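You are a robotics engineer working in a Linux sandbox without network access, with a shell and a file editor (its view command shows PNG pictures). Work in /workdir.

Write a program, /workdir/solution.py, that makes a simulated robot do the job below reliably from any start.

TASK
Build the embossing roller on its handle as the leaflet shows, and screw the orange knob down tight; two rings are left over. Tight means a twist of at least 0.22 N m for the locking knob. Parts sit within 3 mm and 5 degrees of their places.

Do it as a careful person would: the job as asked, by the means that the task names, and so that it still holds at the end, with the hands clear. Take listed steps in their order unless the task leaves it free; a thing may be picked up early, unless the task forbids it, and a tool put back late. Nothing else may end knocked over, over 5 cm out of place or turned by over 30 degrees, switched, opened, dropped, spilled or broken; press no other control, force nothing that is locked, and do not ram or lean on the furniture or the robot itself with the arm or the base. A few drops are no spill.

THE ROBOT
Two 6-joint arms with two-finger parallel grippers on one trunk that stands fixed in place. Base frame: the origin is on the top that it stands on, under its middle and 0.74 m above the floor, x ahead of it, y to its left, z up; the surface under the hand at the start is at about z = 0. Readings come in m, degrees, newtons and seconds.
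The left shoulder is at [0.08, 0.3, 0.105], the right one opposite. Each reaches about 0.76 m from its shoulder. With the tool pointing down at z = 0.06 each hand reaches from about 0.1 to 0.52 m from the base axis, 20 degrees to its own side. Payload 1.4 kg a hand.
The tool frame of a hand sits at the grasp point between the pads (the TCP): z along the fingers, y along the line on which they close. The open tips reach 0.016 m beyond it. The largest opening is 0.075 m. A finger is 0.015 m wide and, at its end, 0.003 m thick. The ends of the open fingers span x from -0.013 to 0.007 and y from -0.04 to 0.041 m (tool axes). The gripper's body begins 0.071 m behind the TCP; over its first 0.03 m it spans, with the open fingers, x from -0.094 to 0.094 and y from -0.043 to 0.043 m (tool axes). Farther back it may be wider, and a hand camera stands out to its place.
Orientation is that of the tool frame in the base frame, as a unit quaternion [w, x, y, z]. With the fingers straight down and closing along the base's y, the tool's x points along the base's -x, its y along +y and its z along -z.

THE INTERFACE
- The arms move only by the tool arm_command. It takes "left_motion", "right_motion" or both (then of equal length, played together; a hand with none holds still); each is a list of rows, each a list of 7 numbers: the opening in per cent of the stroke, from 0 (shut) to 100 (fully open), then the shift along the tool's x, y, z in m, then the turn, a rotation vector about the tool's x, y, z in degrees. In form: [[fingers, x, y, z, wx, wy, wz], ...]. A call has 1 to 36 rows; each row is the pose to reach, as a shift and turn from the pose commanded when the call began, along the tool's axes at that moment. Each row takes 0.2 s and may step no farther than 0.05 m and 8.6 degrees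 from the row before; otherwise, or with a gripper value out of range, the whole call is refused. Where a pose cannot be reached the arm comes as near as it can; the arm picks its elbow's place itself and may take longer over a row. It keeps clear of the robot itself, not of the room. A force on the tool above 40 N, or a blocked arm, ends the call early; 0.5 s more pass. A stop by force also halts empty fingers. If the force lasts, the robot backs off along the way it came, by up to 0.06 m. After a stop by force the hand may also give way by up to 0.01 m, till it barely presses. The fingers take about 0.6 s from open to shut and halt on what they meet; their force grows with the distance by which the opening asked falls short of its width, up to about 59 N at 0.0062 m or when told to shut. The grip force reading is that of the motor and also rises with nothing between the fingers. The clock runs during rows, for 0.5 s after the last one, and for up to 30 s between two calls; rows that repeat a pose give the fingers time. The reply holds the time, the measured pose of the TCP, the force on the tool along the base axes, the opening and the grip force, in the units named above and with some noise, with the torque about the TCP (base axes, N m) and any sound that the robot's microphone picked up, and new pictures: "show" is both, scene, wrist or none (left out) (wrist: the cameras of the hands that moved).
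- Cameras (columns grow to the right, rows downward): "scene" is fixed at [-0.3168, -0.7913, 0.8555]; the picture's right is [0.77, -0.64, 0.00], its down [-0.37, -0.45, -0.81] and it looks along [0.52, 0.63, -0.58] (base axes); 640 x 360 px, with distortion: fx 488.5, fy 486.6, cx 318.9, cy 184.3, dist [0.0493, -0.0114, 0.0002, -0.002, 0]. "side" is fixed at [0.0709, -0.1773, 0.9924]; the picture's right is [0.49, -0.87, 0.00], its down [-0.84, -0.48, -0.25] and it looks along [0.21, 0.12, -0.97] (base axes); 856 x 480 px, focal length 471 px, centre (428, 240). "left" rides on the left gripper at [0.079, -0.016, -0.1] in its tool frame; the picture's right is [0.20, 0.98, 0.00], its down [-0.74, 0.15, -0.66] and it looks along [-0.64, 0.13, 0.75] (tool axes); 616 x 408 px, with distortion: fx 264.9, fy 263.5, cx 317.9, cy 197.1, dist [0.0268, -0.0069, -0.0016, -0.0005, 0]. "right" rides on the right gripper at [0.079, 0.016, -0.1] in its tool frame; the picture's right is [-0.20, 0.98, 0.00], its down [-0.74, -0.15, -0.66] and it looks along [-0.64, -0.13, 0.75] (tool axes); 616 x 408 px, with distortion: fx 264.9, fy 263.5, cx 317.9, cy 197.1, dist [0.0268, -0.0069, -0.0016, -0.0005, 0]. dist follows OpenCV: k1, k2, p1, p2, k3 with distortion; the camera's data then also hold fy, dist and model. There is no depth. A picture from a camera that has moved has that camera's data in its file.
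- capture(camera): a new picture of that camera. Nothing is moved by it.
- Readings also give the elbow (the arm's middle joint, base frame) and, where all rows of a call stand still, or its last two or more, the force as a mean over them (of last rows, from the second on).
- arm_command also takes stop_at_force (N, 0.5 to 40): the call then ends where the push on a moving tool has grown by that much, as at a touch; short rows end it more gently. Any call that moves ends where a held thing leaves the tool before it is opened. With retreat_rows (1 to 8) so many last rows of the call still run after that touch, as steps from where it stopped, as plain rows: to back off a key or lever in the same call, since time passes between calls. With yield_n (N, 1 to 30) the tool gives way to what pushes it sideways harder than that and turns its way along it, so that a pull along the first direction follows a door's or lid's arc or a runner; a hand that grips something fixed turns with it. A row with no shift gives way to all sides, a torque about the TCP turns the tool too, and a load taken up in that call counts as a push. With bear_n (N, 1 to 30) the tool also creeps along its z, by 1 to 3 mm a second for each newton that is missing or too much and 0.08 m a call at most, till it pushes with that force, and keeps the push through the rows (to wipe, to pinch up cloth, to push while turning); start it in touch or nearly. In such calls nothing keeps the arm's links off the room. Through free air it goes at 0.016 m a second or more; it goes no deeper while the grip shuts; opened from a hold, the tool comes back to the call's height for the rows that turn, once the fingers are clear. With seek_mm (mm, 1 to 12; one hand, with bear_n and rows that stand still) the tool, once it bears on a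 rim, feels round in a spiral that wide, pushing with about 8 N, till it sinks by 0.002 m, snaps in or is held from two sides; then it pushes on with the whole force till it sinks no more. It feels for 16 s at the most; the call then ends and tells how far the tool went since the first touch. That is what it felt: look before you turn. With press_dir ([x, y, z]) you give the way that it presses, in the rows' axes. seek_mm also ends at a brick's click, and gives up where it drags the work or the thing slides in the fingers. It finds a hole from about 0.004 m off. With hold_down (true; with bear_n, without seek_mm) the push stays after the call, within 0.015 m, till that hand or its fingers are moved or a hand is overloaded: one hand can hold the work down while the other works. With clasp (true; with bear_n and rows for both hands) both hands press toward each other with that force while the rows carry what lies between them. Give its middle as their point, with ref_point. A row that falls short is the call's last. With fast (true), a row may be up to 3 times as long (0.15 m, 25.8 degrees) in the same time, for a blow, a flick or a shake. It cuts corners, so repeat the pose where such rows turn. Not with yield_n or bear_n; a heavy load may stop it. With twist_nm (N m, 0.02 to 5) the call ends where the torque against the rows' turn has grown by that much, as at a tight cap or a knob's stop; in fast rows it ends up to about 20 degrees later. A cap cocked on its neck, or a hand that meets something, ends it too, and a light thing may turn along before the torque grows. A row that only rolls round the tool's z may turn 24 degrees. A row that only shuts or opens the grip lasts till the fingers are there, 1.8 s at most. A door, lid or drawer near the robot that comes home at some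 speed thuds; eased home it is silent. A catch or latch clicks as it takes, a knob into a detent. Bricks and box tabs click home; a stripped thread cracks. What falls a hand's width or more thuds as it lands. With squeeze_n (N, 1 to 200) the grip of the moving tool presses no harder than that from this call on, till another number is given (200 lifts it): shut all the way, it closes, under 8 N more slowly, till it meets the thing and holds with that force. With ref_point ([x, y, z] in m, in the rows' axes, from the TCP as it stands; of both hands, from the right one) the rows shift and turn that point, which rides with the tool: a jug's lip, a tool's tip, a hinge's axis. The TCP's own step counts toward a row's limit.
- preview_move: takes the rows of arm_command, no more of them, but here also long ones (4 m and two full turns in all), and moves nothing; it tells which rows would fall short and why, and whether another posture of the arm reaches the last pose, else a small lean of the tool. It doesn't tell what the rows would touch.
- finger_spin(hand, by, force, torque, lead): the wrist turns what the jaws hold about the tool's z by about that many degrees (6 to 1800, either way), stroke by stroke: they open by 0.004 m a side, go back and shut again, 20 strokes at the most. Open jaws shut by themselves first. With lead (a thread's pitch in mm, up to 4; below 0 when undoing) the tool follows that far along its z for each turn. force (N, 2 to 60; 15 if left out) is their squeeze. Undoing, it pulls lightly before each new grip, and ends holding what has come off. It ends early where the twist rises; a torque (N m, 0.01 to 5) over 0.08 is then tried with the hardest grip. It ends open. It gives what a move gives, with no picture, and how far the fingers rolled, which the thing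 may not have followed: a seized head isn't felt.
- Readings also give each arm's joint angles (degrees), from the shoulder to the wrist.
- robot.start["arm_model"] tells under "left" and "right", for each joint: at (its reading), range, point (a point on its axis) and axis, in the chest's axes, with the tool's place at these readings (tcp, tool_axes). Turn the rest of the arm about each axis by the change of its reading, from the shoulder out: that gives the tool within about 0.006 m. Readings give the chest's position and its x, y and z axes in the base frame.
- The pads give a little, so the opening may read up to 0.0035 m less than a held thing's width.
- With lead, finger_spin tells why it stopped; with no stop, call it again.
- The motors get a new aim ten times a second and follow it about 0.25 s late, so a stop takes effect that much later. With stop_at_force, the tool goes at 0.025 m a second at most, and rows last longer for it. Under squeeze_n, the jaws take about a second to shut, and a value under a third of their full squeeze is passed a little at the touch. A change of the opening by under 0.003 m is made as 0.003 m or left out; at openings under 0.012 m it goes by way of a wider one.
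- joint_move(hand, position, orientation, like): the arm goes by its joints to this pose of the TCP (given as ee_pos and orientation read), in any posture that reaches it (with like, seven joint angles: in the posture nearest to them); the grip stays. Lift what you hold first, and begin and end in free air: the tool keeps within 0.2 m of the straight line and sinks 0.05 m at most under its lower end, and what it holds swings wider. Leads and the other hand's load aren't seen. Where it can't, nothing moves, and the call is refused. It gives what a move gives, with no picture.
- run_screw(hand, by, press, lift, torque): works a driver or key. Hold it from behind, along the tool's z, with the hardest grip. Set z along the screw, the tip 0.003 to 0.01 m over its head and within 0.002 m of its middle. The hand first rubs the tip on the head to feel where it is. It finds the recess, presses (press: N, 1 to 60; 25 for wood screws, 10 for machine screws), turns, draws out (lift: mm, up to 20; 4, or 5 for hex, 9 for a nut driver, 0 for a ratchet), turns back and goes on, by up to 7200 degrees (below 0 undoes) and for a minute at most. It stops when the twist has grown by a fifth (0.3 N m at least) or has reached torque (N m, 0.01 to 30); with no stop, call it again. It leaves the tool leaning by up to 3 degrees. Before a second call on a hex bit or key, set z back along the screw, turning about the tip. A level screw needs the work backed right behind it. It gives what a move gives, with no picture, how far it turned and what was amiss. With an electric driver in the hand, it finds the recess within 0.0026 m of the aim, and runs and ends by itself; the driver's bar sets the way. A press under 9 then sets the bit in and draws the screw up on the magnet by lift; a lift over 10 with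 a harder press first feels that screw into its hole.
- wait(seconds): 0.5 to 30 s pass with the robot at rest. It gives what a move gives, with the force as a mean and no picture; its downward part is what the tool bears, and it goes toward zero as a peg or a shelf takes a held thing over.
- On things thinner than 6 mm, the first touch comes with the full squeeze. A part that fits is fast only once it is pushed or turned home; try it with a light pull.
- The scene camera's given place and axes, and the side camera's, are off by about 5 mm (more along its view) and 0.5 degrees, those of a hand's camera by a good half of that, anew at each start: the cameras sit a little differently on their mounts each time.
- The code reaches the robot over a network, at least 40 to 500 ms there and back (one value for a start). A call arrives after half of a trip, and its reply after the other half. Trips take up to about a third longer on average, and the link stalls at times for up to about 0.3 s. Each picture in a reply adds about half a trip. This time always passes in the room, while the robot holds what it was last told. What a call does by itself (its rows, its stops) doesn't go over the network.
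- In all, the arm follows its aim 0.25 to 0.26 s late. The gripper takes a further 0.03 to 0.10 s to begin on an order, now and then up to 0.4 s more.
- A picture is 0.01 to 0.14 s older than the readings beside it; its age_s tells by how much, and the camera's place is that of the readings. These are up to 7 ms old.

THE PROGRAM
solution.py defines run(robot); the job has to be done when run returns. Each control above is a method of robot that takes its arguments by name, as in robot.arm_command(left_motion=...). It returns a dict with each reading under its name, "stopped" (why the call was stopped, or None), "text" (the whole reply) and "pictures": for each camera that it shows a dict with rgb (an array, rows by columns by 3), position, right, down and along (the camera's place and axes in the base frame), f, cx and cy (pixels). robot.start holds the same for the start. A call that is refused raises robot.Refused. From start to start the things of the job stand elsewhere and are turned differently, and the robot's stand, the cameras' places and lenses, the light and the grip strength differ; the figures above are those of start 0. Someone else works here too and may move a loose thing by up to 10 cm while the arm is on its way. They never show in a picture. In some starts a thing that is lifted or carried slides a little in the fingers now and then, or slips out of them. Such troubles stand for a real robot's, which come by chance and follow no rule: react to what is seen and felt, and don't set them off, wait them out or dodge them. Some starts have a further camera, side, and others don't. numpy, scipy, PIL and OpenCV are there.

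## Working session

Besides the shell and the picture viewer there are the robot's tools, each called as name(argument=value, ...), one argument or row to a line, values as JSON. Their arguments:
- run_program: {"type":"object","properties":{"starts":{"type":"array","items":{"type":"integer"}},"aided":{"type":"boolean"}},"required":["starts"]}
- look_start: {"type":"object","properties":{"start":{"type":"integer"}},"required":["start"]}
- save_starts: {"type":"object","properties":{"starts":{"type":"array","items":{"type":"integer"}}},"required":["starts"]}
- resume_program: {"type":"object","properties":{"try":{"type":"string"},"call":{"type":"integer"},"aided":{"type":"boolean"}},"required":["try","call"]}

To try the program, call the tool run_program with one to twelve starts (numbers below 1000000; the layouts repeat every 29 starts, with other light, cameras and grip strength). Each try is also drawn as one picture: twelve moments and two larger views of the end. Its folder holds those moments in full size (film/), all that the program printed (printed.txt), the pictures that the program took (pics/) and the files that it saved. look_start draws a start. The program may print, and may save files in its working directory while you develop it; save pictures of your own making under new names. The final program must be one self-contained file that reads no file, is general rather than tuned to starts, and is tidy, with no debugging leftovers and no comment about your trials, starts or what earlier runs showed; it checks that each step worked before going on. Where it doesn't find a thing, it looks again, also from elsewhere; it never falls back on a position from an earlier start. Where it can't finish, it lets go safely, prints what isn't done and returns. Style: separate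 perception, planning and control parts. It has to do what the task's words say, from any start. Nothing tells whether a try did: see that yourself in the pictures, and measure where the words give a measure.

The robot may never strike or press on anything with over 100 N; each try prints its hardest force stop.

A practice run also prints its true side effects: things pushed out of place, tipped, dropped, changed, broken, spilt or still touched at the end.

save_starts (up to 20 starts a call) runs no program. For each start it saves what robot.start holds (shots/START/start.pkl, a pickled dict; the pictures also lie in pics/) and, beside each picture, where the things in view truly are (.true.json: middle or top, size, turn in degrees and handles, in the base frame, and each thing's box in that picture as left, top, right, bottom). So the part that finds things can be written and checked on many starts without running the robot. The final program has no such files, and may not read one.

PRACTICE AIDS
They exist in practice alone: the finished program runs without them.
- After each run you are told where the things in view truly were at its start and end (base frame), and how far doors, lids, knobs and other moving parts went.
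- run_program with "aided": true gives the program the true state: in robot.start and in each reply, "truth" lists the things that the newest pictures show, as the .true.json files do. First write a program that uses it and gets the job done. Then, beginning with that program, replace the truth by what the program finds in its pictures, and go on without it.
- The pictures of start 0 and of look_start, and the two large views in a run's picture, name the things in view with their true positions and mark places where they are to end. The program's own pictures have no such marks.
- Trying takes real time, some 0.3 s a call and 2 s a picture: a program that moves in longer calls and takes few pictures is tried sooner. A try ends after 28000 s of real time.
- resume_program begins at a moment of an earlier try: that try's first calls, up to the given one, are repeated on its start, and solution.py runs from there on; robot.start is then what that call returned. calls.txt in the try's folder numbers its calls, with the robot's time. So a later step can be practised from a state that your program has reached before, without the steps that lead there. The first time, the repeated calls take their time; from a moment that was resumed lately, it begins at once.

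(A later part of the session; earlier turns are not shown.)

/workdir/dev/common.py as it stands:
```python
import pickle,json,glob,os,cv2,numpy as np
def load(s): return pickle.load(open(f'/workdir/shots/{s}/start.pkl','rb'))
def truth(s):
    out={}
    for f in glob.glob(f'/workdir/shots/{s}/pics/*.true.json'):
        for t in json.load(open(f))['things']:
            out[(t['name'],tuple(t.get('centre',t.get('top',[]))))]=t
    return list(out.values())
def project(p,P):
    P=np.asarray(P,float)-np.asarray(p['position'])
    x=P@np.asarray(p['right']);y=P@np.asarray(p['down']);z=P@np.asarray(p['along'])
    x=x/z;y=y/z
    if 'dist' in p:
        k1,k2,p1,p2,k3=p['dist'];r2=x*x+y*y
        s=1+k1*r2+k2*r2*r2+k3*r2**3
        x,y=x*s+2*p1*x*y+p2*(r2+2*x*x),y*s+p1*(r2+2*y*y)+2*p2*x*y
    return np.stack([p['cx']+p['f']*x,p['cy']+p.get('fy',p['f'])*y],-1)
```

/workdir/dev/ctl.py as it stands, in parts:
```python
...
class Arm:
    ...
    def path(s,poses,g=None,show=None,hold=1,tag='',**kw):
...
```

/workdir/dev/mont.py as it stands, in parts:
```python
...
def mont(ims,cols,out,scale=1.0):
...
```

run_program(
  starts=[0,1,3,8],
  aided=true,
)

```text
start 0: the program ran to its end; ended at 56 s after 30 calls; force stops 0; side effects: none; picture: runs/007_start0/film.png
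truly, at the start (base frame, m): zigzag ring middle [0.362, -0.143, 0.005], turned 32.0 degrees; spacer ring middle [0.261, 0.094, 0.005], turned 97.0 degrees; stitch ring middle [0.242, -0.246, 0.005], turned -2.0 degrees; pearl ring middle [0.436, 0.278, 0.006], turned -29.0 degrees; fluted ring middle [0.478, 0.118, 0.01], turned 127.0 degrees; pearl ring middle [0.129, -0.121, 0.006], turned 123.0 degrees; stitch ring middle [0.352, 0.097, 0.005], turned -166.0 degrees; spacer ring middle [0.44, -0.106, 0.005], turned 146.0 degrees; zigzag ring middle [0.29, 0.235, 0.005], turned -5.0 degrees; locking knob middle [0.297, 0.004, 0.012], turned -50.0 degrees; rope ring middle [0.445, -0.224, 0.006], turned 63.0 degrees; l-letter tile middle [0.404, 0.396, 0.011], turned -97.0 degrees; rope ring middle [0.449, 0.197, 0.006], turned 100.0 degrees; y-letter tile middle [0.338, 0.396, 0.011], turned 179.0 degrees; y-letter tile middle [0.464, 0.393, 0.011], turned 98.0 degrees; i-letter tile middle [0.4, 0.448, 0.011], turned 178.0 degrees
truly, at the end (base frame, m): zigzag ring middle [0.362, -0.143, 0.005], turned 32.0 degrees; spacer ring middle [0.261, 0.094, 0.005], turned 97.0 degrees; stitch ring middle [0.242, -0.246, 0.005], turned -2.0 degrees; pearl ring middle [0.436, 0.278, 0.006], turned -29.0 degrees; fluted ring middle [0.478, 0.118, 0.01], turned 127.0 degrees; pearl ring middle [0.129, -0.121, 0.006], turned 123.0 degrees; stitch ring middle [0.352, 0.097, 0.005], turned -166.0 degrees; spacer ring middle [0.44, -0.106, 0.005], turned 146.0 degrees; zigzag ring middle [0.29, 0.235, 0.005], turned -5.0 degrees; locking knob middle [0.297, 0.004, 0.012], turned -50.0 degrees; y-letter tile middle [0.338, 0.396, 0.011], turned 179.0 degrees; h-letter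 tile middle [0.272, 0.392, 0.011], turned -89.0 degrees; l-letter tile middle [0.404, 0.396, 0.011], turned -97.0 degrees; b-letter tile middle [0.338, 0.45, 0.011], turned -97.0 degrees; rope ring middle [0.445, -0.224, 0.006], turned 63.0 degrees; v-letter tile middle [0.277, 0.45, 0.011], turned 93.0 degrees
3  0.24  ] err [-4.4 -6.5 -1.3] rot [-0.91  0.78 -0.42] F [-1.0, -0.6, -1.3] w 0.0751 0.1 
(42, 0.38, 0.25, 35) r t 24.2 cmd [ 0.3423 -0.0457  0.25  ] err [-6.8 -6.6 -4. ] rot [-1.22  1.19 -0.32] F [-1.8, -1.5, -2.2] w 0.0751 0.1 
(42, 0.3, 0.22, 25) r t 25.7 cmd [ 0.2828 -0.0993  0.22  ] err [5.7 2.9 3.5] rot [ 0.54 -1.14 -0.22] F [0.5, 0.7, 1.2] w 0.0751 0.0 
(0, 0.25, 0.2, 20) r t 28.0 cmd [ 0.3099 -0.3     0.2   ] err [ 8.6 -1.3  1.2] rot [-0.37 -0.73 -0.53] F [2.6, 1.1, 1.6] w 0.0751 0.1 
(0, 0.2, 0.14, -3) l t 29.8 cmd [0.2599 0.3    0.14  ] err [ 4.4 -1.7  0.8] rot [-0.57 -0.25  0.13] F [0.5, -0.2, 1.1] w 0.0751 0.1 
(35, 0.2, 0.14, -3) l t 31.9 cmd [0.2237 0.1853 0.14  ] err [ 0.2 -1.6 -0.1] rot [-0.55  0.54 -0.4 ] F [0.1, 0.3, 0.9] w 0.0751 0.1 
(70, 0.2, 0.14, -3) l t 34.0 cmd [0.1283 0.1121 0.14  ] err [-0.7  0.6  1.6] rot [-0.62  0.52 -0.1 ] F [0.4, 1.0, -0.1] w 0.0751 0.1 
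(70, 0.3, 0.19, 12) l t 35.6 cmd [0.1625 0.0181 0.19  ] err [-2.2  5.2 -1.8] rot [0.37 0.97 0.21] F [-0.7, 3.0, -1.7] w 0.0751 0.1 
(40, 0.3, 0.19, 12) l t 37.6 cmd [0.2897 0.1072 0.19  ] err [-3.2 -0.3 -2.5] rot [0.36 0.75 0.01] F [-2.5, 1.5, -2.0] w 0.0751 0.0 
(10, 0.3, 0.19, 12) l t 39.5 cmd [0.3553 0.2479 0.19  ] err [-1.  -0.2 -4.1] rot [0.38 0.8  0.46] F [0.3, -0.3, -0.1] w 0.0751 0.0 
(20, 0.36, 0.09, 25) l t 41.3 cmd [0.3982 0.1769 0.09  ] err [-0.1  2.8  0.5] rot [0.39 0.81 0.83] F [2.1, -0.5, 1.2] w 0.0751 0.0 
(20, 0.28, 0.08, 32) l t 42.8 cmd [0.323  0.2042 0.08  ] err [ 1.4  2.3 -4.2] rot [0.36 1.1  0.64] F [1.8, 0.2, 1.0] w 0.0751 0.0 
(50, 0.25, 0.08, 32) l t 44.9 cmd [0.2206 0.1085 0.08  ] err [ 2.5 -5.5  3.8] rot [-1.01 -0.52 -0.31] F [0.7, -1.2, 0.5] w 0.0751 0.1 
(50, 0.25, 0.08, 32, -30) l t 46.9 cmd [0.2206 0.1085 0.08  ] err [-2.1  1.5 -5. ] rot [-0.19  0.51 -1.18] F [-0.1, 2.0, -0.9] w 0.0751 0.0 
(45, 0.2, 0.2, 25) l t 48.8 cmd [0.2013 0.1586 0.2   ] err [ 2.1 -5.3 -4.3] rot [-0.19 -0.72  1.11] F [-2.1, 0.2, -1.0] w 0.0751 0.0 
(42, 0.3, 0.24, 30) l t 50.5 cmd [0.2828 0.0993 0.24  ] err [-6.4  0.4 -3.4] rot [1.   0.77 0.59] F [-2.3, 1.0, -3.3] w 0.0751 0.0 
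(42, 0.38, 0.25, 35) l t 51.9 cmd [0.3423 0.0457 0.25  ] err [-8.9  1.5 -2.3] rot [1.   0.81 0.57] F [-2.5, 1.9, -2.3] w 0.0751 0.0 
(42, 0.3, 0.22, 25) l t 53.4 cmd [0.2828 0.0993 0.22  ] err [ 3.8 -3.6  3.9] rot [-0.25 -1.01  0.25] F [1.0, -1.8, 1.5] w 0.0751 0.0 
(0, 0.25, 0.2, 20) l t 55.6 cmd [0.3099 0.3    0.2   ] err [ 5.4 -3.6  1.3] rot [ 0.68 -0.87  0.12] F [1.6, -0.7, 1.3] w 0.0751 0.0

start 1: the program ran to its end; ended at 55 s after 30 calls; force stops 0; side effects: none; picture: runs/007_start1/film.png
truly, at the start (base frame, m): zigzag ring middle [0.272, -0.101, 0.005], turned 4.0 degrees; spacer ring middle [0.36, 0.178, 0.005], turned 115.0 degrees; stitch ring middle [0.321, -0.197, 0.005], turned -91.0 degrees; pearl ring middle [0.416, 0.284, 0.006], turned 146.0 degrees; fluted ring middle [0.448, 0.067, 0.01], turned -131.0 degrees; pearl ring middle [0.204, 0.001, 0.006], turned -33.0 degrees; stitch ring middle [0.297, 0.037, 0.005], turned -51.0 degrees; spacer ring middle [0.478, -0.048, 0.005], turned -11.0 degrees; zigzag ring middle [0.2, 0.145, 0.005], turned -8.0 degrees; locking knob middle [0.356, -0.351, 0.012], turned -74.0 degrees; l-letter tile middle [0.404, 0.396, 0.011], turned -97.0 degrees; rope ring middle [0.445, -0.224, 0.006], turned 63.0 degrees; rope ring middle [0.449, 0.197, 0.006], turned 100.0 degrees; y-letter tile middle [0.338, 0.396, 0.011], turned 179.0 degrees; y-letter tile middle [0.464, 0.393, 0.011], turned 98.0 degrees; i-letter tile middle [0.4, 0.448, 0.011], turned 178.0 degrees
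truly, at the end (base frame, m): zigzag ring middle [0.272, -0.101, 0.005], turned 4.0 degrees; spacer ring middle [0.36, 0.178, 0.005], turned 115.0 degrees; stitch ring middle [0.321, -0.197, 0.005], turned -91.0 degrees; pearl ring middle [0.416, 0.284, 0.006], turned 146.0 degrees; fluted ring middle [0.448, 0.067, 0.01], turned -131.0 degrees; pearl ring middle [0.204, 0.001, 0.006], turned -33.0 degrees; stitch ring middle [0.297, 0.037, 0.005], turned -51.0 degrees; spacer ring middle [0.478, -0.048, 0.005], turned -11.0 degrees; zigzag ring middle [0.2, 0.145, 0.005], turned -8.0 degrees; locking knob middle [0.356, -0.351, 0.012], turned -74.0 degrees; y-letter tile middle [0.338, 0.396, 0.011], turned 179.0 degrees; h-letter tile middle [0.272, 0.392, 0.011], turned -89.0 degrees; l-letter tile middle [0.404, 0.396, 0.011], turned -97.0 degrees; b-letter tile middle [0.338, 0.45, 0.011], turned -97.0 degrees; v-letter tile middle [0.277, 0.45, 0.011], turned 93.0 degrees; rope ring middle [0.445, -0.224, 0.006], turned 63.0 degrees
-4.5 -4.1 -5.2] rot [-1.09  0.62 -0.52] F [-1.0, -1.3, -2.1] w 0.0749 0.0 
(42, 0.38, 0.25, 35) r t 23.9 cmd [ 0.3423 -0.0457  0.25  ] err [-5.5 -4.8 -5.5] rot [-0.97  0.94 -0.43] F [-1.7, -1.9, -2.4] w 0.0749 0.0 
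(42, 0.3, 0.22, 25) r t 25.5 cmd [ 0.2828 -0.0993  0.22  ] err [4.3 4.  2.3] rot [ 0.43 -0.8  -0.34] F [2.1, 1.2, 2.1] w 0.0749 0.0 
(0, 0.25, 0.2, 20) r t 27.7 cmd [ 0.3099 -0.3     0.2   ] err [ 6.8 -2.2  2. ] rot [-0.39 -0.73 -0.42] F [1.6, 1.2, 2.0] w 0.0749 0.1 
(0, 0.2, 0.14, -3) l t 29.5 cmd [0.2599 0.3    0.14  ] err [ 4.  -3.1 -0.5] rot [-0.56 -0.25  0.36] F [1.6, -1.2, 1.7] w 0.0749 0.1 
(35, 0.2, 0.14, -3) l t 31.5 cmd [0.2237 0.1853 0.14  ] err [ 3.  -4.1 -0.6] rot [-0.62  0.19  0.83] F [0.8, -0.8, 0.7] w 0.0749 0.1 
(70, 0.2, 0.14, -3) l t 33.6 cmd [0.1283 0.1121 0.14  ] err [ 0.6 -3.8 -0.7] rot [-0.45  0.52  1.05] F [1.3, -2.2, 1.8] w 0.0749 0.1 
(70, 0.3, 0.19, 12) l t 35.2 cmd [0.1625 0.0181 0.19  ] err [-0.2  7.1 -1.1] rot [0.33 0.18 0.63] F [-0.8, 2.4, -2.4] w 0.0749 0.1 
(40, 0.3, 0.19, 12) l t 37.0 cmd [0.2897 0.1072 0.19  ] err [-2.6  1.2  0.2] rot [-0.02 -0.11 -0.47] F [-1.9, 1.3, -0.9] w 0.0749 0.1 
(10, 0.3, 0.19, 12) l t 39.1 cmd [0.3553 0.2479 0.19  ] err [-1.9  1.6  0.1] rot [ 0.31 -0.25 -0.81] F [-2.7, 0.6, -2.4] w 0.0749 0.1 
(20, 0.36, 0.09, 25) l t 40.9 cmd [0.3982 0.1769 0.09  ] err [-0.9  3.9  6. ] rot [ 0.5  -0.06  0.18] F [0.1, 0.9, 1.0] w 0.0749 0.1 
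(20, 0.28, 0.08, 32) l t 42.3 cmd [0.323  0.2042 0.08  ] err [-1.7  2.4 -1.8] rot [0.88 1.01 0.43] F [1.0, -1.6, 0.6] w 0.0749 0.1 
(50, 0.25, 0.08, 32) l t 44.4 cmd [0.2206 0.1085 0.08  ] err [ 6.3 -3.6  3.5] rot [-1.1  -0.79  1.38] F [1.4, -1.0, 1.3] w 0.0749 0.0 
(50, 0.25, 0.08, 32, -30) l t 46.4 cmd [0.2206 0.1085 0.08  ] err [-1.5  2.5 -3.5] rot [-0.49  0.31 -1.14] F [0.3, 2.5, -1.5] w 0.0749 0.0 
(45, 0.2, 0.2, 25) l t 48.2 cmd [0.2013 0.1586 0.2   ] err [ 2.9 -3.  -4.8] rot [-0.09 -0.49  1.13] F [-0.1, -0.3, -1.7] w 0.0749 0.1 
(42, 0.3, 0.24, 30) l t 49.9 cmd [0.2828 0.0993 0.24  ] err [-5.4  3.9 -4.1] rot [ 0.87  0.31 -0.56] F [-1.6, 0.2, -2.2] w 0.0749 0.1 
(42, 0.38, 0.25, 35) l t 51.5 cmd [0.3423 0.0457 0.25  ] err [-4.7  5.2 -1.9] rot [ 1.1   0.51 -0.52] F [-1.7, 2.3, -1.8] w 0.0749 0.1 
(42, 0.3, 0.22, 25) l t 52.9 cmd [0.2828 0.0993 0.22  ] err [ 5.1 -5.   1.2] rot [-0.54 -0.81 -0.31] F [0.7, -2.0, 0.3] w 0.0749 0.1 
(0, 0.25, 0.2, 20) l t 55.2 cmd [0.3099 0.3    0.2   ] err [ 7.  -0.5 -0.5] rot [ 0.14 -0.62 -0.79] F [1.3, -0.2, 1.6] w 0.0749 0.1

start 3: the program ran to its end; ended at 50 s after 30 calls; force stops 0; side effects: none; picture: runs/007_start3/film.png
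truly, at the start (base frame, m): zigzag ring middle [0.27, -0.039, 0.005], turned 18.0 degrees; spacer ring middle [0.226, 0.061, 0.005], turned 115.0 degrees; stitch ring middle [0.232, -0.217, 0.005], turned -53.0 degrees; pearl ring middle [0.361, 0.193, 0.006], turned 24.0 degrees; fluted ring middle [0.474, 0.097, 0.01], turned -148.0 degrees; pearl ring middle [0.177, -0.049, 0.006], turned 108.0 degrees; stitch ring middle [0.377, 0.08, 0.005], turned -14.0 degrees; spacer ring middle [0.488, -0.012, 0.005], turned 65.0 degrees; zigzag ring middle [0.238, 0.286, 0.005], turned -140.0 degrees; locking knob middle [0.092, -0.089, 0.012], turned 84.0 degrees; rope ring middle [0.445, -0.224, 0.006], turned 63.0 degrees; l-letter tile middle [0.404, 0.396, 0.011], turned -97.0 degrees; rope ring middle [0.449, 0.197, 0.006], turned 100.0 degrees; y-letter tile middle [0.338, 0.396, 0.011], turned 179.0 degrees; y-letter tile middle [0.464, 0.393, 0.011], turned 98.0 degrees; i-letter tile middle [0.4, 0.448, 0.011], turned 178.0 degrees
truly, at the end (base frame, m): zigzag ring middle [0.27, -0.039, 0.005], turned 18.0 degrees; spacer ring middle [0.226, 0.061, 0.005], turned 115.0 degrees; stitch ring middle [0.232, -0.217, 0.005], turned -53.0 degrees; pearl ring middle [0.361, 0.193, 0.006], turned 24.0 degrees; fluted ring middle [0.474, 0.097, 0.01], turned -148.0 degrees; pearl ring middle [0.177, -0.049, 0.006], turned 108.0 degrees; stitch ring middle [0.377, 0.08, 0.005], turned -14.0 degrees; spacer ring middle [0.488, -0.012, 0.005], turned 65.0 degrees; zigzag ring middle [0.238, 0.286, 0.005], turned -140.0 degrees; locking knob middle [0.092, -0.089, 0.012], turned 84.0 degrees; y-letter tile middle [0.338, 0.396, 0.011], turned 179.0 degrees; h-letter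 tile middle [0.272, 0.392, 0.011], turned -89.0 degrees; l-letter tile middle [0.404, 0.396, 0.011], turned -97.0 degrees; b-letter tile middle [0.338, 0.45, 0.011], turned -97.0 degrees; rope ring middle [0.445, -0.224, 0.006], turned 63.0 degrees; v-letter tile middle [0.277, 0.45, 0.011], turned 93.0 degrees
0.0993  0.24  ] err [-5.6 -1.6 -2.9] rot [-0.91  0.59  0.3 ] F [-1.9, -1.4, -2.1] w 0.0749 0.0 
(42, 0.38, 0.25, 35) r t 21.3 cmd [ 0.3423 -0.0457  0.25  ] err [-7.3 -4.2 -2. ] rot [-1.01  0.97  0.1 ] F [-2.4, -1.6, -2.5] w 0.0749 0.1 
(42, 0.3, 0.22, 25) r t 22.6 cmd [ 0.2828 -0.0993  0.22  ] err [1.6 3.4 1.7] rot [ 0.46 -0.84  0.18] F [1.4, 1.3, 1.4] w 0.0749 0.0 
(0, 0.25, 0.2, 20) r t 24.6 cmd [ 0.3099 -0.3     0.2   ] err [5.8 1.3 1.5] rot [-0.61 -0.62  0.82] F [2.0, 0.0, 0.8] w 0.0749 0.1 
(0, 0.2, 0.14, -3) l t 26.3 cmd [0.2599 0.3    0.14  ] err [ 4.4 -3.   0.7] rot [-0.45 -0.48  0.47] F [1.7, -1.3, 1.5] w 0.0749 0.0 
(35, 0.2, 0.14, -3) l t 28.2 cmd [0.2237 0.1853 0.14  ] err [ 2.1 -2.6  1.3] rot [-0.76 -0.24  0.68] F [0.9, 0.2, 0.2] w 0.0749 0.0 
(70, 0.2, 0.14, -3) l t 30.0 cmd [0.1283 0.1121 0.14  ] err [ 0.2 -2.8  3.2] rot [-1.2   0.07  0.63] F [0.2, 0.7, 0.8] w 0.0749 0.2 
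(70, 0.3, 0.19, 12) l t 31.5 cmd [0.1625 0.0181 0.19  ] err [-3.3  5.  -0.7] rot [0.32 0.74 0.48] F [0.2, 2.2, -1.5] w 0.0749 0.1 
(40, 0.3, 0.19, 12) l t 33.4 cmd [0.2897 0.1072 0.19  ] err [-4.7  0.3 -3.2] rot [0.43 0.6  0.03] F [-1.1, 1.0, -2.3] w 0.0749 0.1 
(10, 0.3, 0.19, 12) l t 35.3 cmd [0.3553 0.2479 0.19  ] err [-2.6  2.2 -4.2] rot [0.49 0.79 0.47] F [-0.7, -0.6, 0.0] w 0.0749 0.0 
(20, 0.36, 0.09, 25) l t 37.0 cmd [0.3982 0.1769 0.09  ] err [-1.7  2.   1.9] rot [0.26 0.6  0.7 ] F [1.7, 0.5, 1.9] w 0.0749 0.1 
(20, 0.28, 0.08, 32) l t 38.3 cmd [0.323  0.2042 0.08  ] err [-1.8  2.2 -1.9] rot [0.35 1.25 0.76] F [2.0, -0.2, 1.5] w 0.0749 0.0 
(50, 0.25, 0.08, 32) l t 40.2 cmd [0.2206 0.1085 0.08  ] err [ 5.1 -5.6  3. ] rot [-1.32 -0.51  0.75] F [2.2, -1.2, 0.2] w 0.0749 0.1 
(50, 0.25, 0.08, 32, -30) l t 42.0 cmd [0.2206 0.1085 0.08  ] err [-0.9  1.5 -3.9] rot [-0.19  0.29 -0.92] F [-0.2, 1.6, -0.9] w 0.0749 0.0 
(45, 0.2, 0.2, 25) l t 43.7 cmd [0.2013 0.1586 0.2   ] err [ 4.6 -3.5 -5.1] rot [ 0.13 -0.19  1.27] F [-0.8, -0.2, -2.1] w 0.0749 0.1 
(42, 0.3, 0.24, 30) l t 45.2 cmd [0.2828 0.0993 0.24  ] err [-5.6  1.7 -4.3] rot [0.98 0.87 0.3 ] F [-1.8, 1.3, -2.5] w 0.0749 0.0 
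(42, 0.38, 0.25, 35) l t 46.4 cmd [0.3423 0.0457 0.25  ] err [-5.3  5.  -3.3] rot [0.99 1.28 0.36] F [-2.9, 0.4, -3.2] w 0.0749 0.1 
(42, 0.3, 0.22, 25) l t 47.7 cmd [0.2828 0.0993 0.22  ] err [ 6.3 -4.9  2. ] rot [-0.69 -0.84  0.27] F [0.0, -0.9, 1.8] w 0.0749 0.0 
(0, 0.25, 0.2, 20) l t 49.8 cmd [0.3099 0.3    0.2   ] err [ 6.5 -0.7  1.9] rot [ 0.62 -0.85 -0.24] F [2.1, 0.1, 2.1] w 0.0749 0.1

start 8: the program ran to its end; ended at 53 s after 30 calls; force stops 0; side effects: none; picture: runs/007_start8/film.png
truly, at the start (base frame, m): zigzag ring middle [0.362, -0.16, 0.005], turned 83.0 degrees; spacer ring middle [0.268, 0.127, 0.005], turned -70.0 degrees; stitch ring middle [0.249, -0.186, 0.005], turned 75.0 degrees; pearl ring middle [0.359, 0.215, 0.006], turned -160.0 degrees; fluted ring middle [0.472, -0.005, 0.01], turned -76.0 degrees; pearl ring middle [0.199, -0.094, 0.006], turned -152.0 degrees; stitch ring middle [0.249, 0.029, 0.005], turned 114.0 degrees; spacer ring middle [0.483, -0.134, 0.005], turned -111.0 degrees; zigzag ring middle [0.189, 0.117, 0.005], turned 173.0 degrees; locking knob middle [0.289, -0.307, 0.012], turned -57.0 degrees; rope ring middle [0.445, -0.224, 0.006], turned 63.0 degrees; l-letter tile middle [0.404, 0.396, 0.011], turned -97.0 degrees; rope ring middle [0.449, 0.197, 0.006], turned 100.0 degrees; y-letter tile middle [0.338, 0.396, 0.011], turned 179.0 degrees; y-letter tile middle [0.464, 0.393, 0.011], turned 98.0 degrees; i-letter tile middle [0.4, 0.448, 0.011], turned 178.0 degrees
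truly, at the end (base frame, m): zigzag ring middle [0.362, -0.16, 0.005], turned 83.0 degrees; spacer ring middle [0.268, 0.127, 0.005], turned -70.0 degrees; stitch ring middle [0.249, -0.186, 0.005], turned 75.0 degrees; pearl ring middle [0.359, 0.215, 0.006], turned -160.0 degrees; fluted ring middle [0.472, -0.005, 0.01], turned -76.0 degrees; pearl ring middle [0.199, -0.094, 0.006], turned -152.0 degrees; stitch ring middle [0.249, 0.029, 0.005], turned 114.0 degrees; spacer ring middle [0.483, -0.134, 0.005], turned -111.0 degrees; zigzag ring middle [0.189, 0.117, 0.005], turned 173.0 degrees; locking knob middle [0.289, -0.307, 0.012], turned -57.0 degrees; y-letter tile middle [0.338, 0.396, 0.011], turned 179.0 degrees; l-letter tile middle [0.404, 0.396, 0.011], turned -97.0 degrees; b-letter tile middle [0.338, 0.45, 0.011], turned -97.0 degrees; v-letter tile middle [0.277, 0.45, 0.011], turned 93.0 degrees; rope ring middle [0.445, -0.224, 0.006], turned 63.0 degrees; i-letter tile middle [0.4, 0.448, 0.011], turned 178.0 degrees
93  0.24  ] err [-5.6 -3.3 -2.9] rot [-0.81  0.63  0.33] F [-2.4, -0.4, -2.7] w 0.0749 0.0 
(42, 0.38, 0.25, 35) r t 22.7 cmd [ 0.3423 -0.0457  0.25  ] err [-6.7 -4.7 -3.7] rot [-0.97  0.86  0.09] F [-2.2, -1.9, -2.8] w 0.0749 0.1 
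(42, 0.3, 0.22, 25) r t 24.1 cmd [ 0.2828 -0.0993  0.22  ] err [5.4 6.3 2.8] rot [ 0.42 -0.73  0.19] F [0.7, 0.9, 1.1] w 0.0749 0.2 
(0, 0.25, 0.2, 20) r t 26.2 cmd [ 0.3099 -0.3     0.2   ] err [6.7 0.2 3.8] rot [-0.66 -0.62  0.46] F [2.0, 0.5, 1.1] w 0.0749 0.1 
(0, 0.2, 0.14, -3) l t 27.9 cmd [0.2599 0.3    0.14  ] err [ 3.4 -2.5 -1. ] rot [-0.46  0.21  0.01] F [1.8, -0.3, 0.8] w 0.0749 0.1 
(35, 0.2, 0.14, -3) l t 29.9 cmd [0.2237 0.1853 0.14  ] err [ 1.  -2.9 -1.1] rot [-0.27  0.57  0.57] F [0.8, -0.8, 0.4] w 0.0749 0.0 
(70, 0.2, 0.14, -3) l t 31.9 cmd [0.1283 0.1121 0.14  ] err [-0.6 -3.9  0.4] rot [-0.3   0.55  0.63] F [0.2, -0.5, 0.1] w 0.0749 0.0 
(70, 0.3, 0.19, 12) l t 33.4 cmd [0.1625 0.0181 0.19  ] err [-2.9  4.7  1.6] rot [0.09 0.63 0.58] F [-0.1, 2.6, -3.2] w 0.0749 0.1 
(40, 0.3, 0.19, 12) l t 35.4 cmd [0.2897 0.1072 0.19  ] err [-4.9  1.8  0.6] rot [0.03 0.51 0.  ] F [-1.7, 1.0, -2.2] w 0.0749 0.1 
(10, 0.3, 0.19, 12) l t 37.3 cmd [0.3553 0.2479 0.19  ] err [-4.2 -0.9 -0.1] rot [ 0.18  0.23 -0.25] F [-1.3, 0.3, -0.6] w 0.0749 0.0 
(20, 0.36, 0.09, 25) l t 39.1 cmd [0.3982 0.1769 0.09  ] err [-2.9  3.2  4.9] rot [0.   0.28 0.53] F [1.2, -0.4, 1.1] w 0.0749 0.1 
(20, 0.28, 0.08, 32) l t 40.4 cmd [0.323  0.2042 0.08  ] err [-2.2  2.1 -0.6] rot [0.27 1.26 0.62] F [1.3, 0.2, 0.5] w 0.0749 0.1 
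(50, 0.25, 0.08, 32) l t 42.4 cmd [0.2206 0.1085 0.08  ] err [ 6.3 -2.5  1.6] rot [-0.9  -0.55  0.67] F [1.3, -0.2, 0.8] w 0.0749 0.0 
(50, 0.25, 0.08, 32, -30) l t 44.3 cmd [0.2206 0.1085 0.08  ] err [-1.8  2.  -3.6] rot [-0.03  0.37 -1.01] F [0.2, 2.4, -0.8] w 0.0749 0.0 
(45, 0.2, 0.2, 25) l t 46.1 cmd [0.2013 0.1586 0.2   ] err [ 1.4 -2.9 -4.1] rot [ 0.34 -0.04  1.17] F [0.0, -0.8, -1.5] w 0.0749 0.1 
(42, 0.3, 0.24, 30) l t 47.6 cmd [0.2828 0.0993 0.24  ] err [-3.1  2.8 -3.5] rot [0.73 0.46 0.18] F [-0.9, 1.1, -2.3] w 0.0749 0.0 
(42, 0.38, 0.25, 35) l t 49.0 cmd [0.3423 0.0457 0.25  ] err [-6.7  4.9 -3. ] rot [1.02 0.88 0.19] F [-1.7, 1.2, -2.6] w 0.0749 0.0 
(42, 0.3, 0.22, 25) l t 50.3 cmd [0.2828 0.0993 0.22  ] err [ 4.1 -4.1  1.3] rot [-0.42 -0.83  0.2 ] F [0.7, -1.2, 1.4] w 0.0749 0.1 
(0, 0.25, 0.2, 20) l t 52.5 cmd [0.3099 0.3    0.2   ] err [ 6.7 -0.1  0.8] rot [ 0.62 -0.73 -0.24] F [1.3, 0.3, 0.9] w 0.0749 0.1
```

```bash
cd /workdir; python3 - <<'E'
import sys; sys.path.insert(0,'/workdir/dev')
from common import *; from mont import mont
L=pickle.load(open('runs/007_start3/log.pkl','rb'))
seen={}
for r in L:
    for t in r['truth']: seen[t['name']]=t
for n,t in seen.items():
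    if 'tile' not in n: print(t)
mont([r['pictures'][r['side']]['rgb'][...,::-1].copy() for r in L[1:17]],4,'dev/m.png',0.75)
E
```

```text
{'name': 'zigzag ring', 'centre': [0.238, 0.286, 0.005], 'size': [0.045, 0.045, 0.01], 'yaw': -140.0, 'tilt': 0, 'foot_top_z': [0.0, 0.01]}
{'name': 'spacer ring', 'centre': [0.488, -0.012, 0.005], 'size': [0.032, 0.032, 0.009], 'yaw': 65.0, 'tilt': 0, 'foot_top_z': [0.0, 0.009]}
{'name': 'stitch ring', 'centre': [0.377, 0.08, 0.005], 'size': [0.045, 0.045, 0.009], 'yaw': -14.0, 'tilt': 0, 'foot_top_z': [0.0, 0.009]}
{'name': 'pearl ring', 'centre': [0.177, -0.049, 0.006], 'size': [0.045, 0.045, 0.012], 'yaw': 108.0, 'tilt': 0, 'foot_top_z': [0.0, 0.012]}
{'name': 'fluted ring', 'centre': [0.474, 0.097, 0.01], 'size': [0.045, 0.045, 0.02], 'yaw': -148.0, 'tilt': 0, 'foot_top_z': [0.0, 0.02]}
{'name': 'locking knob', 'centre': [0.092, -0.089, 0.012], 'size': [0.036, 0.036, 0.024], 'yaw': 84.0, 'tilt': 0, 'foot_top_z': [0.0, 0.024]}
{'name': 'rope ring', 'centre': [0.445, -0.224, 0.006], 'size': [0.045, 0.045, 0.012], 'yaw': 63.0, 'tilt': 0, 'foot_top_z': [0.0, 0.012]}
{'name': 'roller handle', 'centre': [0.385, -0.01, 0.103], 'size': [0.03, 0.03, 0.196], 'yaw': -90.0, 'tilt': 0, 'foot_top_z': [0.005, 0.201]}
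{'name': 'leaflet', 'centre': [0.636, -0.068, 0.133], 'size': [0.42, 0.193, 0.265], 'yaw': -89.0, 'tilt': 0, 'foot_top_z': [0.0, 0.265]}
```

View /workdir/dev/m.png

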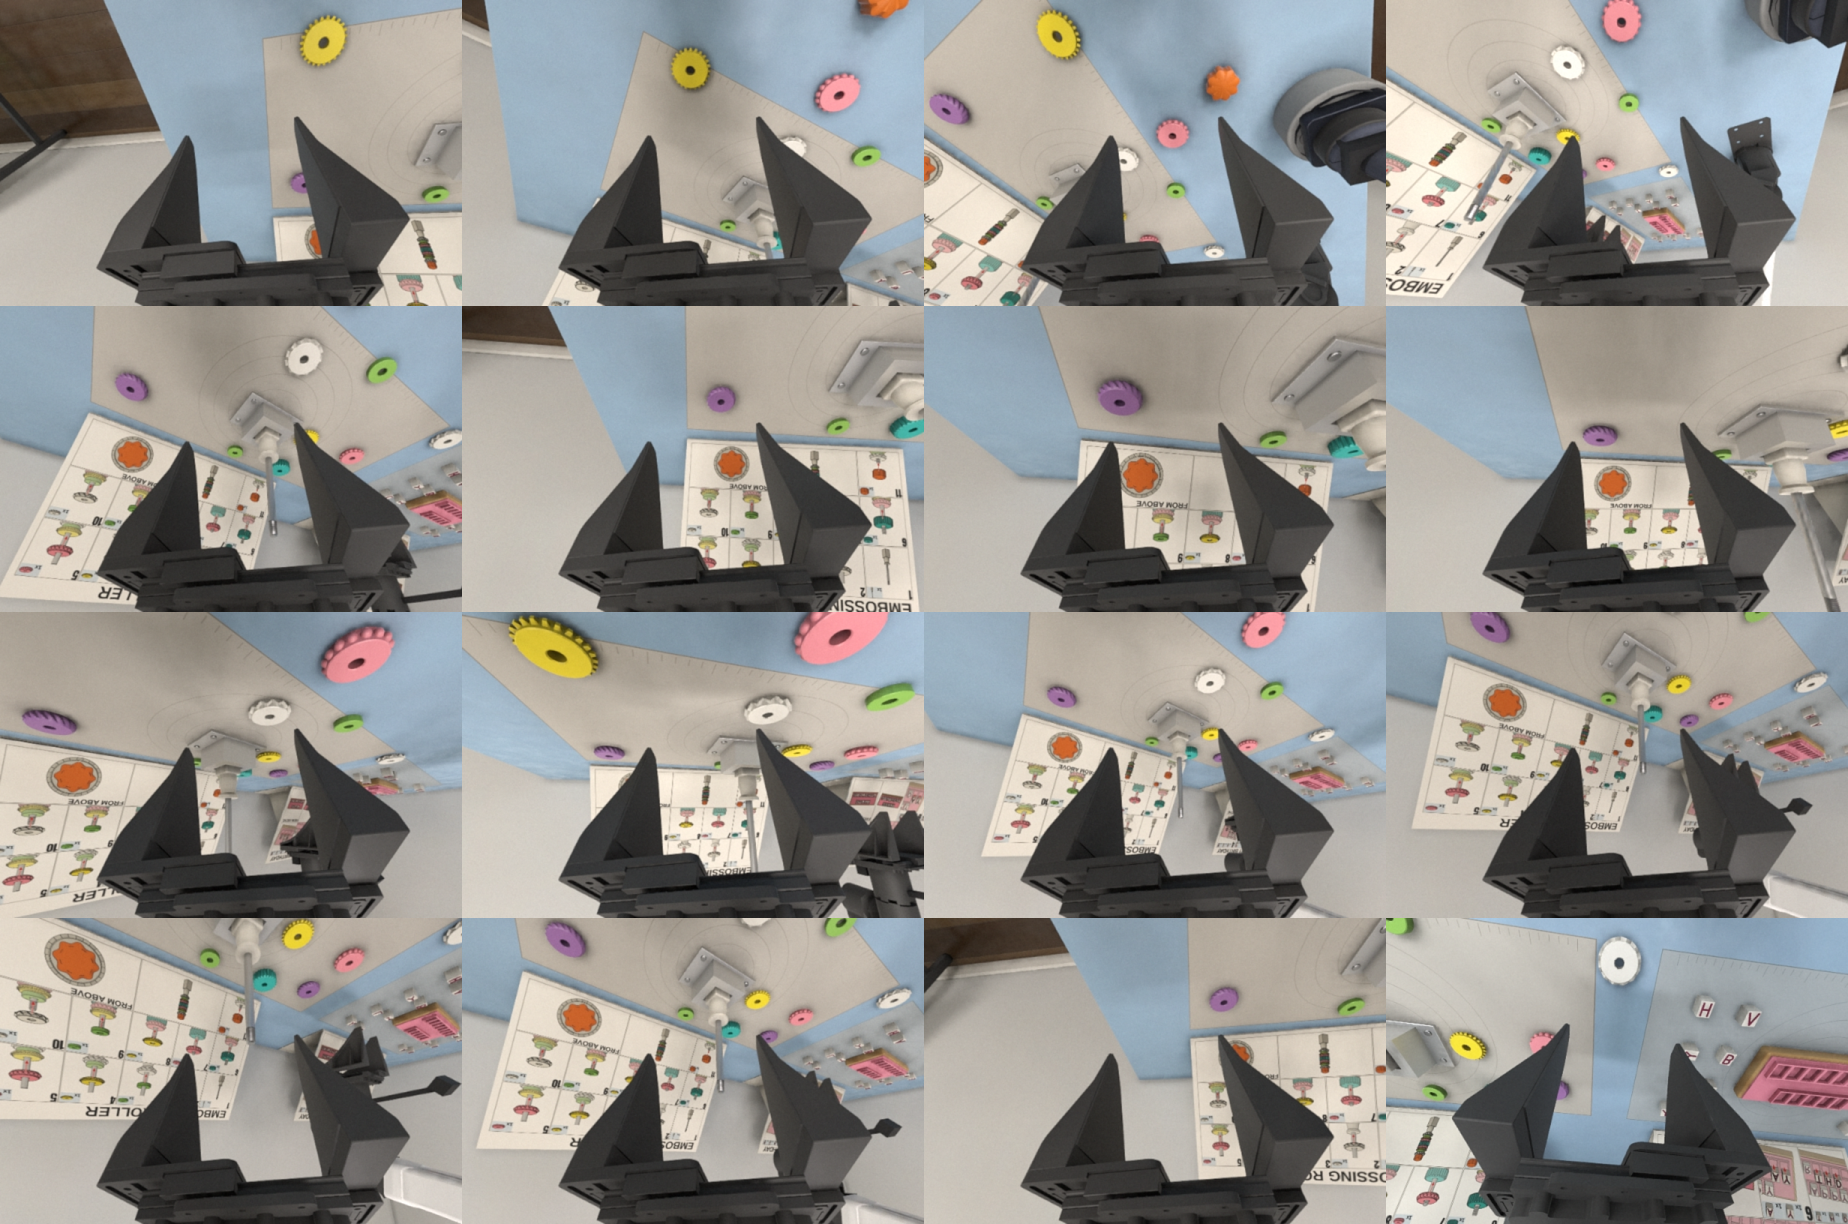

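```bash
cd /workdir; cat > dev/per.py <<'E'
import cv2, numpy as np
from scipy import ndimage
class View:
    def __init__(s,pic):
        s.rgb=pic['rgb']; s.img=s.rgb.astype(np.float32)
        s.K=np.array([[pic['f'],0,pic['cx']],[0,pic.get('fy',pic['f']),pic['cy']],[0,0,1.]])
        s.dist=np.array(pic.get('dist',np.zeros(5)),float)
        u,_,vt=np.linalg.svd(np.array([pic['right'],pic['down'],pic['along']],float).T)
        s.R=u@vt; s.p=np.array(pic['position'],float)
    def pix(s,C):
        z=np.maximum(C[...,2],1e-4); x,y=C[...,0]/z,C[...,1]/z
        k1,k2,p1,p2,k3=s.dist; r2=np.minimum(x*x+y*y,3.0)
        g=1+r2*(k1+r2*(k2+r2*k3))
        return np.stack([s.K[0,2]+s.K[0,0]*(x*g+2*p1*x*y+p2*(r2+2*x*x)),s.K[1,2]+s.K[1,1]*(y*g+p1*(r2+2*y*y)+2*p2*x*y)],-1)
    def project(s,P): return s.pix((np.asarray(P)-s.p)@s.R)
    def rays(s,uv):
        uv=np.asarray(uv,float); n=cv2.undistortPoints(uv.reshape(-1,1,2),s.K,s.dist).reshape(-1,2)
        d=np.c_[n,np.ones(len(n))]; return (d/np.linalg.norm(d,axis=1)[:,None]).reshape(uv.shape[:-1]+(3,))
    def on_plane(s,uv,z):
        d=s.rays(uv)@s.R.T; return s.p+d*((z-s.p[2])/d[...,2])[...,None]
    def sample(s,uv,img=None):
        uv=np.asarray(uv,np.float32); m=uv.reshape(-1,uv.shape[-2],2)
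        out=cv2.remap(s.img if img is None else img,m,None,cv2.INTER_LINEAR,borderMode=cv2.BORDER_REPLICATE)
        return out.reshape(uv.shape[:-1]+out.shape[2:])
    def inside(s,uv,m=0):
        h,w=s.rgb.shape[:2]; return (uv[...,0]>=m)&(uv[...,0]<=w-1-m)&(uv[...,1]>=m)&(uv[...,1]<=h-1-m)
CELL=0.0015
GX,GY=np.meshgrid(np.arange(-0.03,0.62,CELL),np.arange(-0.55,0.5,CELL),indexing='ij')
GRID=np.stack([GX,GY,np.full_like(GX,0.01)],-1)
def band(a,b):
    n=int(b/CELL)+1; y,x=np.mgrid[-n:n+1,-n:n+1]*CELL; r=np.hypot(x,y)
    k=((r>=a)&(r<=b)).astype(np.float32); return k/k.sum()
def bores(v):
    uv=v.project(GRID); d=GRID-v.p
    ok=v.inside(uv)&(-d[...,2]>0.3*np.linalg.norm(d,axis=-1))
    top=np.log(v.sample(uv)+12)
    K=band(0.008,0.0125); m=cv2.filter2D(top,-1,K); var=(cv2.filter2D(top*top,-1,K)-m*m).mean(-1)
    c=cv2.filter2D(top,-1,band(0,0.003))
    depth=(m-c).max(-1)
    score=depth/(np.sqrt(np.maximum(var,0))+0.04)
    score[(cv2.filter2D(ok.astype(np.float32),-1,K)<0.999)|(m.max(-1)<np.log(80))]=0
    pk=(score==cv2.dilate(score,np.ones((15,15))))&(score>3)
    return [(uv[i,j],score[i,j],np.exp(m[i,j])-12,GRID[i,j]) for i,j in zip(*np.nonzero(pk))]
def hole(v,uv,z=0.01):
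    P=v.on_plane(uv,z)
    for _ in range(2):
        y,x=np.mgrid[-20:21,-20:21]*0.0005; r=np.hypot(x,y)
        G=P+np.stack([x,y,0*x],-1); im=v.sample(v.project(G))
        face=np.median(im[(r>0.0085)&(r<0.01)],0); ch=face.argmax(); g=im[...,ch]
        dark=np.percentile(g[r<0.005],60)
        w=np.clip(((face[ch]-g)/(face[ch]-dark+1e-3)-0.3)/0.4,0,1)*(r<0.0085)
        P=(G*w[...,None]).sum((0,1))/w.sum()
    return v.project(P),np.sqrt(w.sum()/np.pi)*0.0005
E
cat > dev/t1.py <<'E'
import sys,time; sys.path.insert(0,'/workdir/dev')
from common import *; from per import *; from mont import mont
import colorsys
ims=[]
for s in [0,1,3,8]:
    L=pickle.load(open(f'runs/007_start{s}/log.pkl','rb'))
    T={(t['name'],tuple(t['centre'])):t for r in L for t in r['truth'] if 'ring' in t['name']}.values()
    for r in L[1:]:
        v=View(r['pictures'][r['side']]); t0=time.time(); B=bores(v); im=v.rgb[...,::-1].copy()
        for t in T:
            u=v.project(np.r_[t['centre'][:2],t['foot_top_z'][1]]); cv2.drawMarker(im,tuple(u.astype(int)),(255,0,0),0,6)
        for uv,sc,col,P in B:
            uv,rad=hole(v,uv)
            cv2.circle(im,tuple(uv.round().astype(int)),8,(0,0,255)); cv2.putText(im,f'{sc:.0f} {rad*1e3:.1f}',tuple((uv+8).astype(int)),0,0.5,(0,0,0))
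        if s==1: ims.append(im)
print(time.time()-t0)
mont(ims[:6]+ims[15:21]+ims[10:14],4,'dev/m.png',0.75)
E
python3 dev/t1.py
```

```text
0.10209035873413086
```

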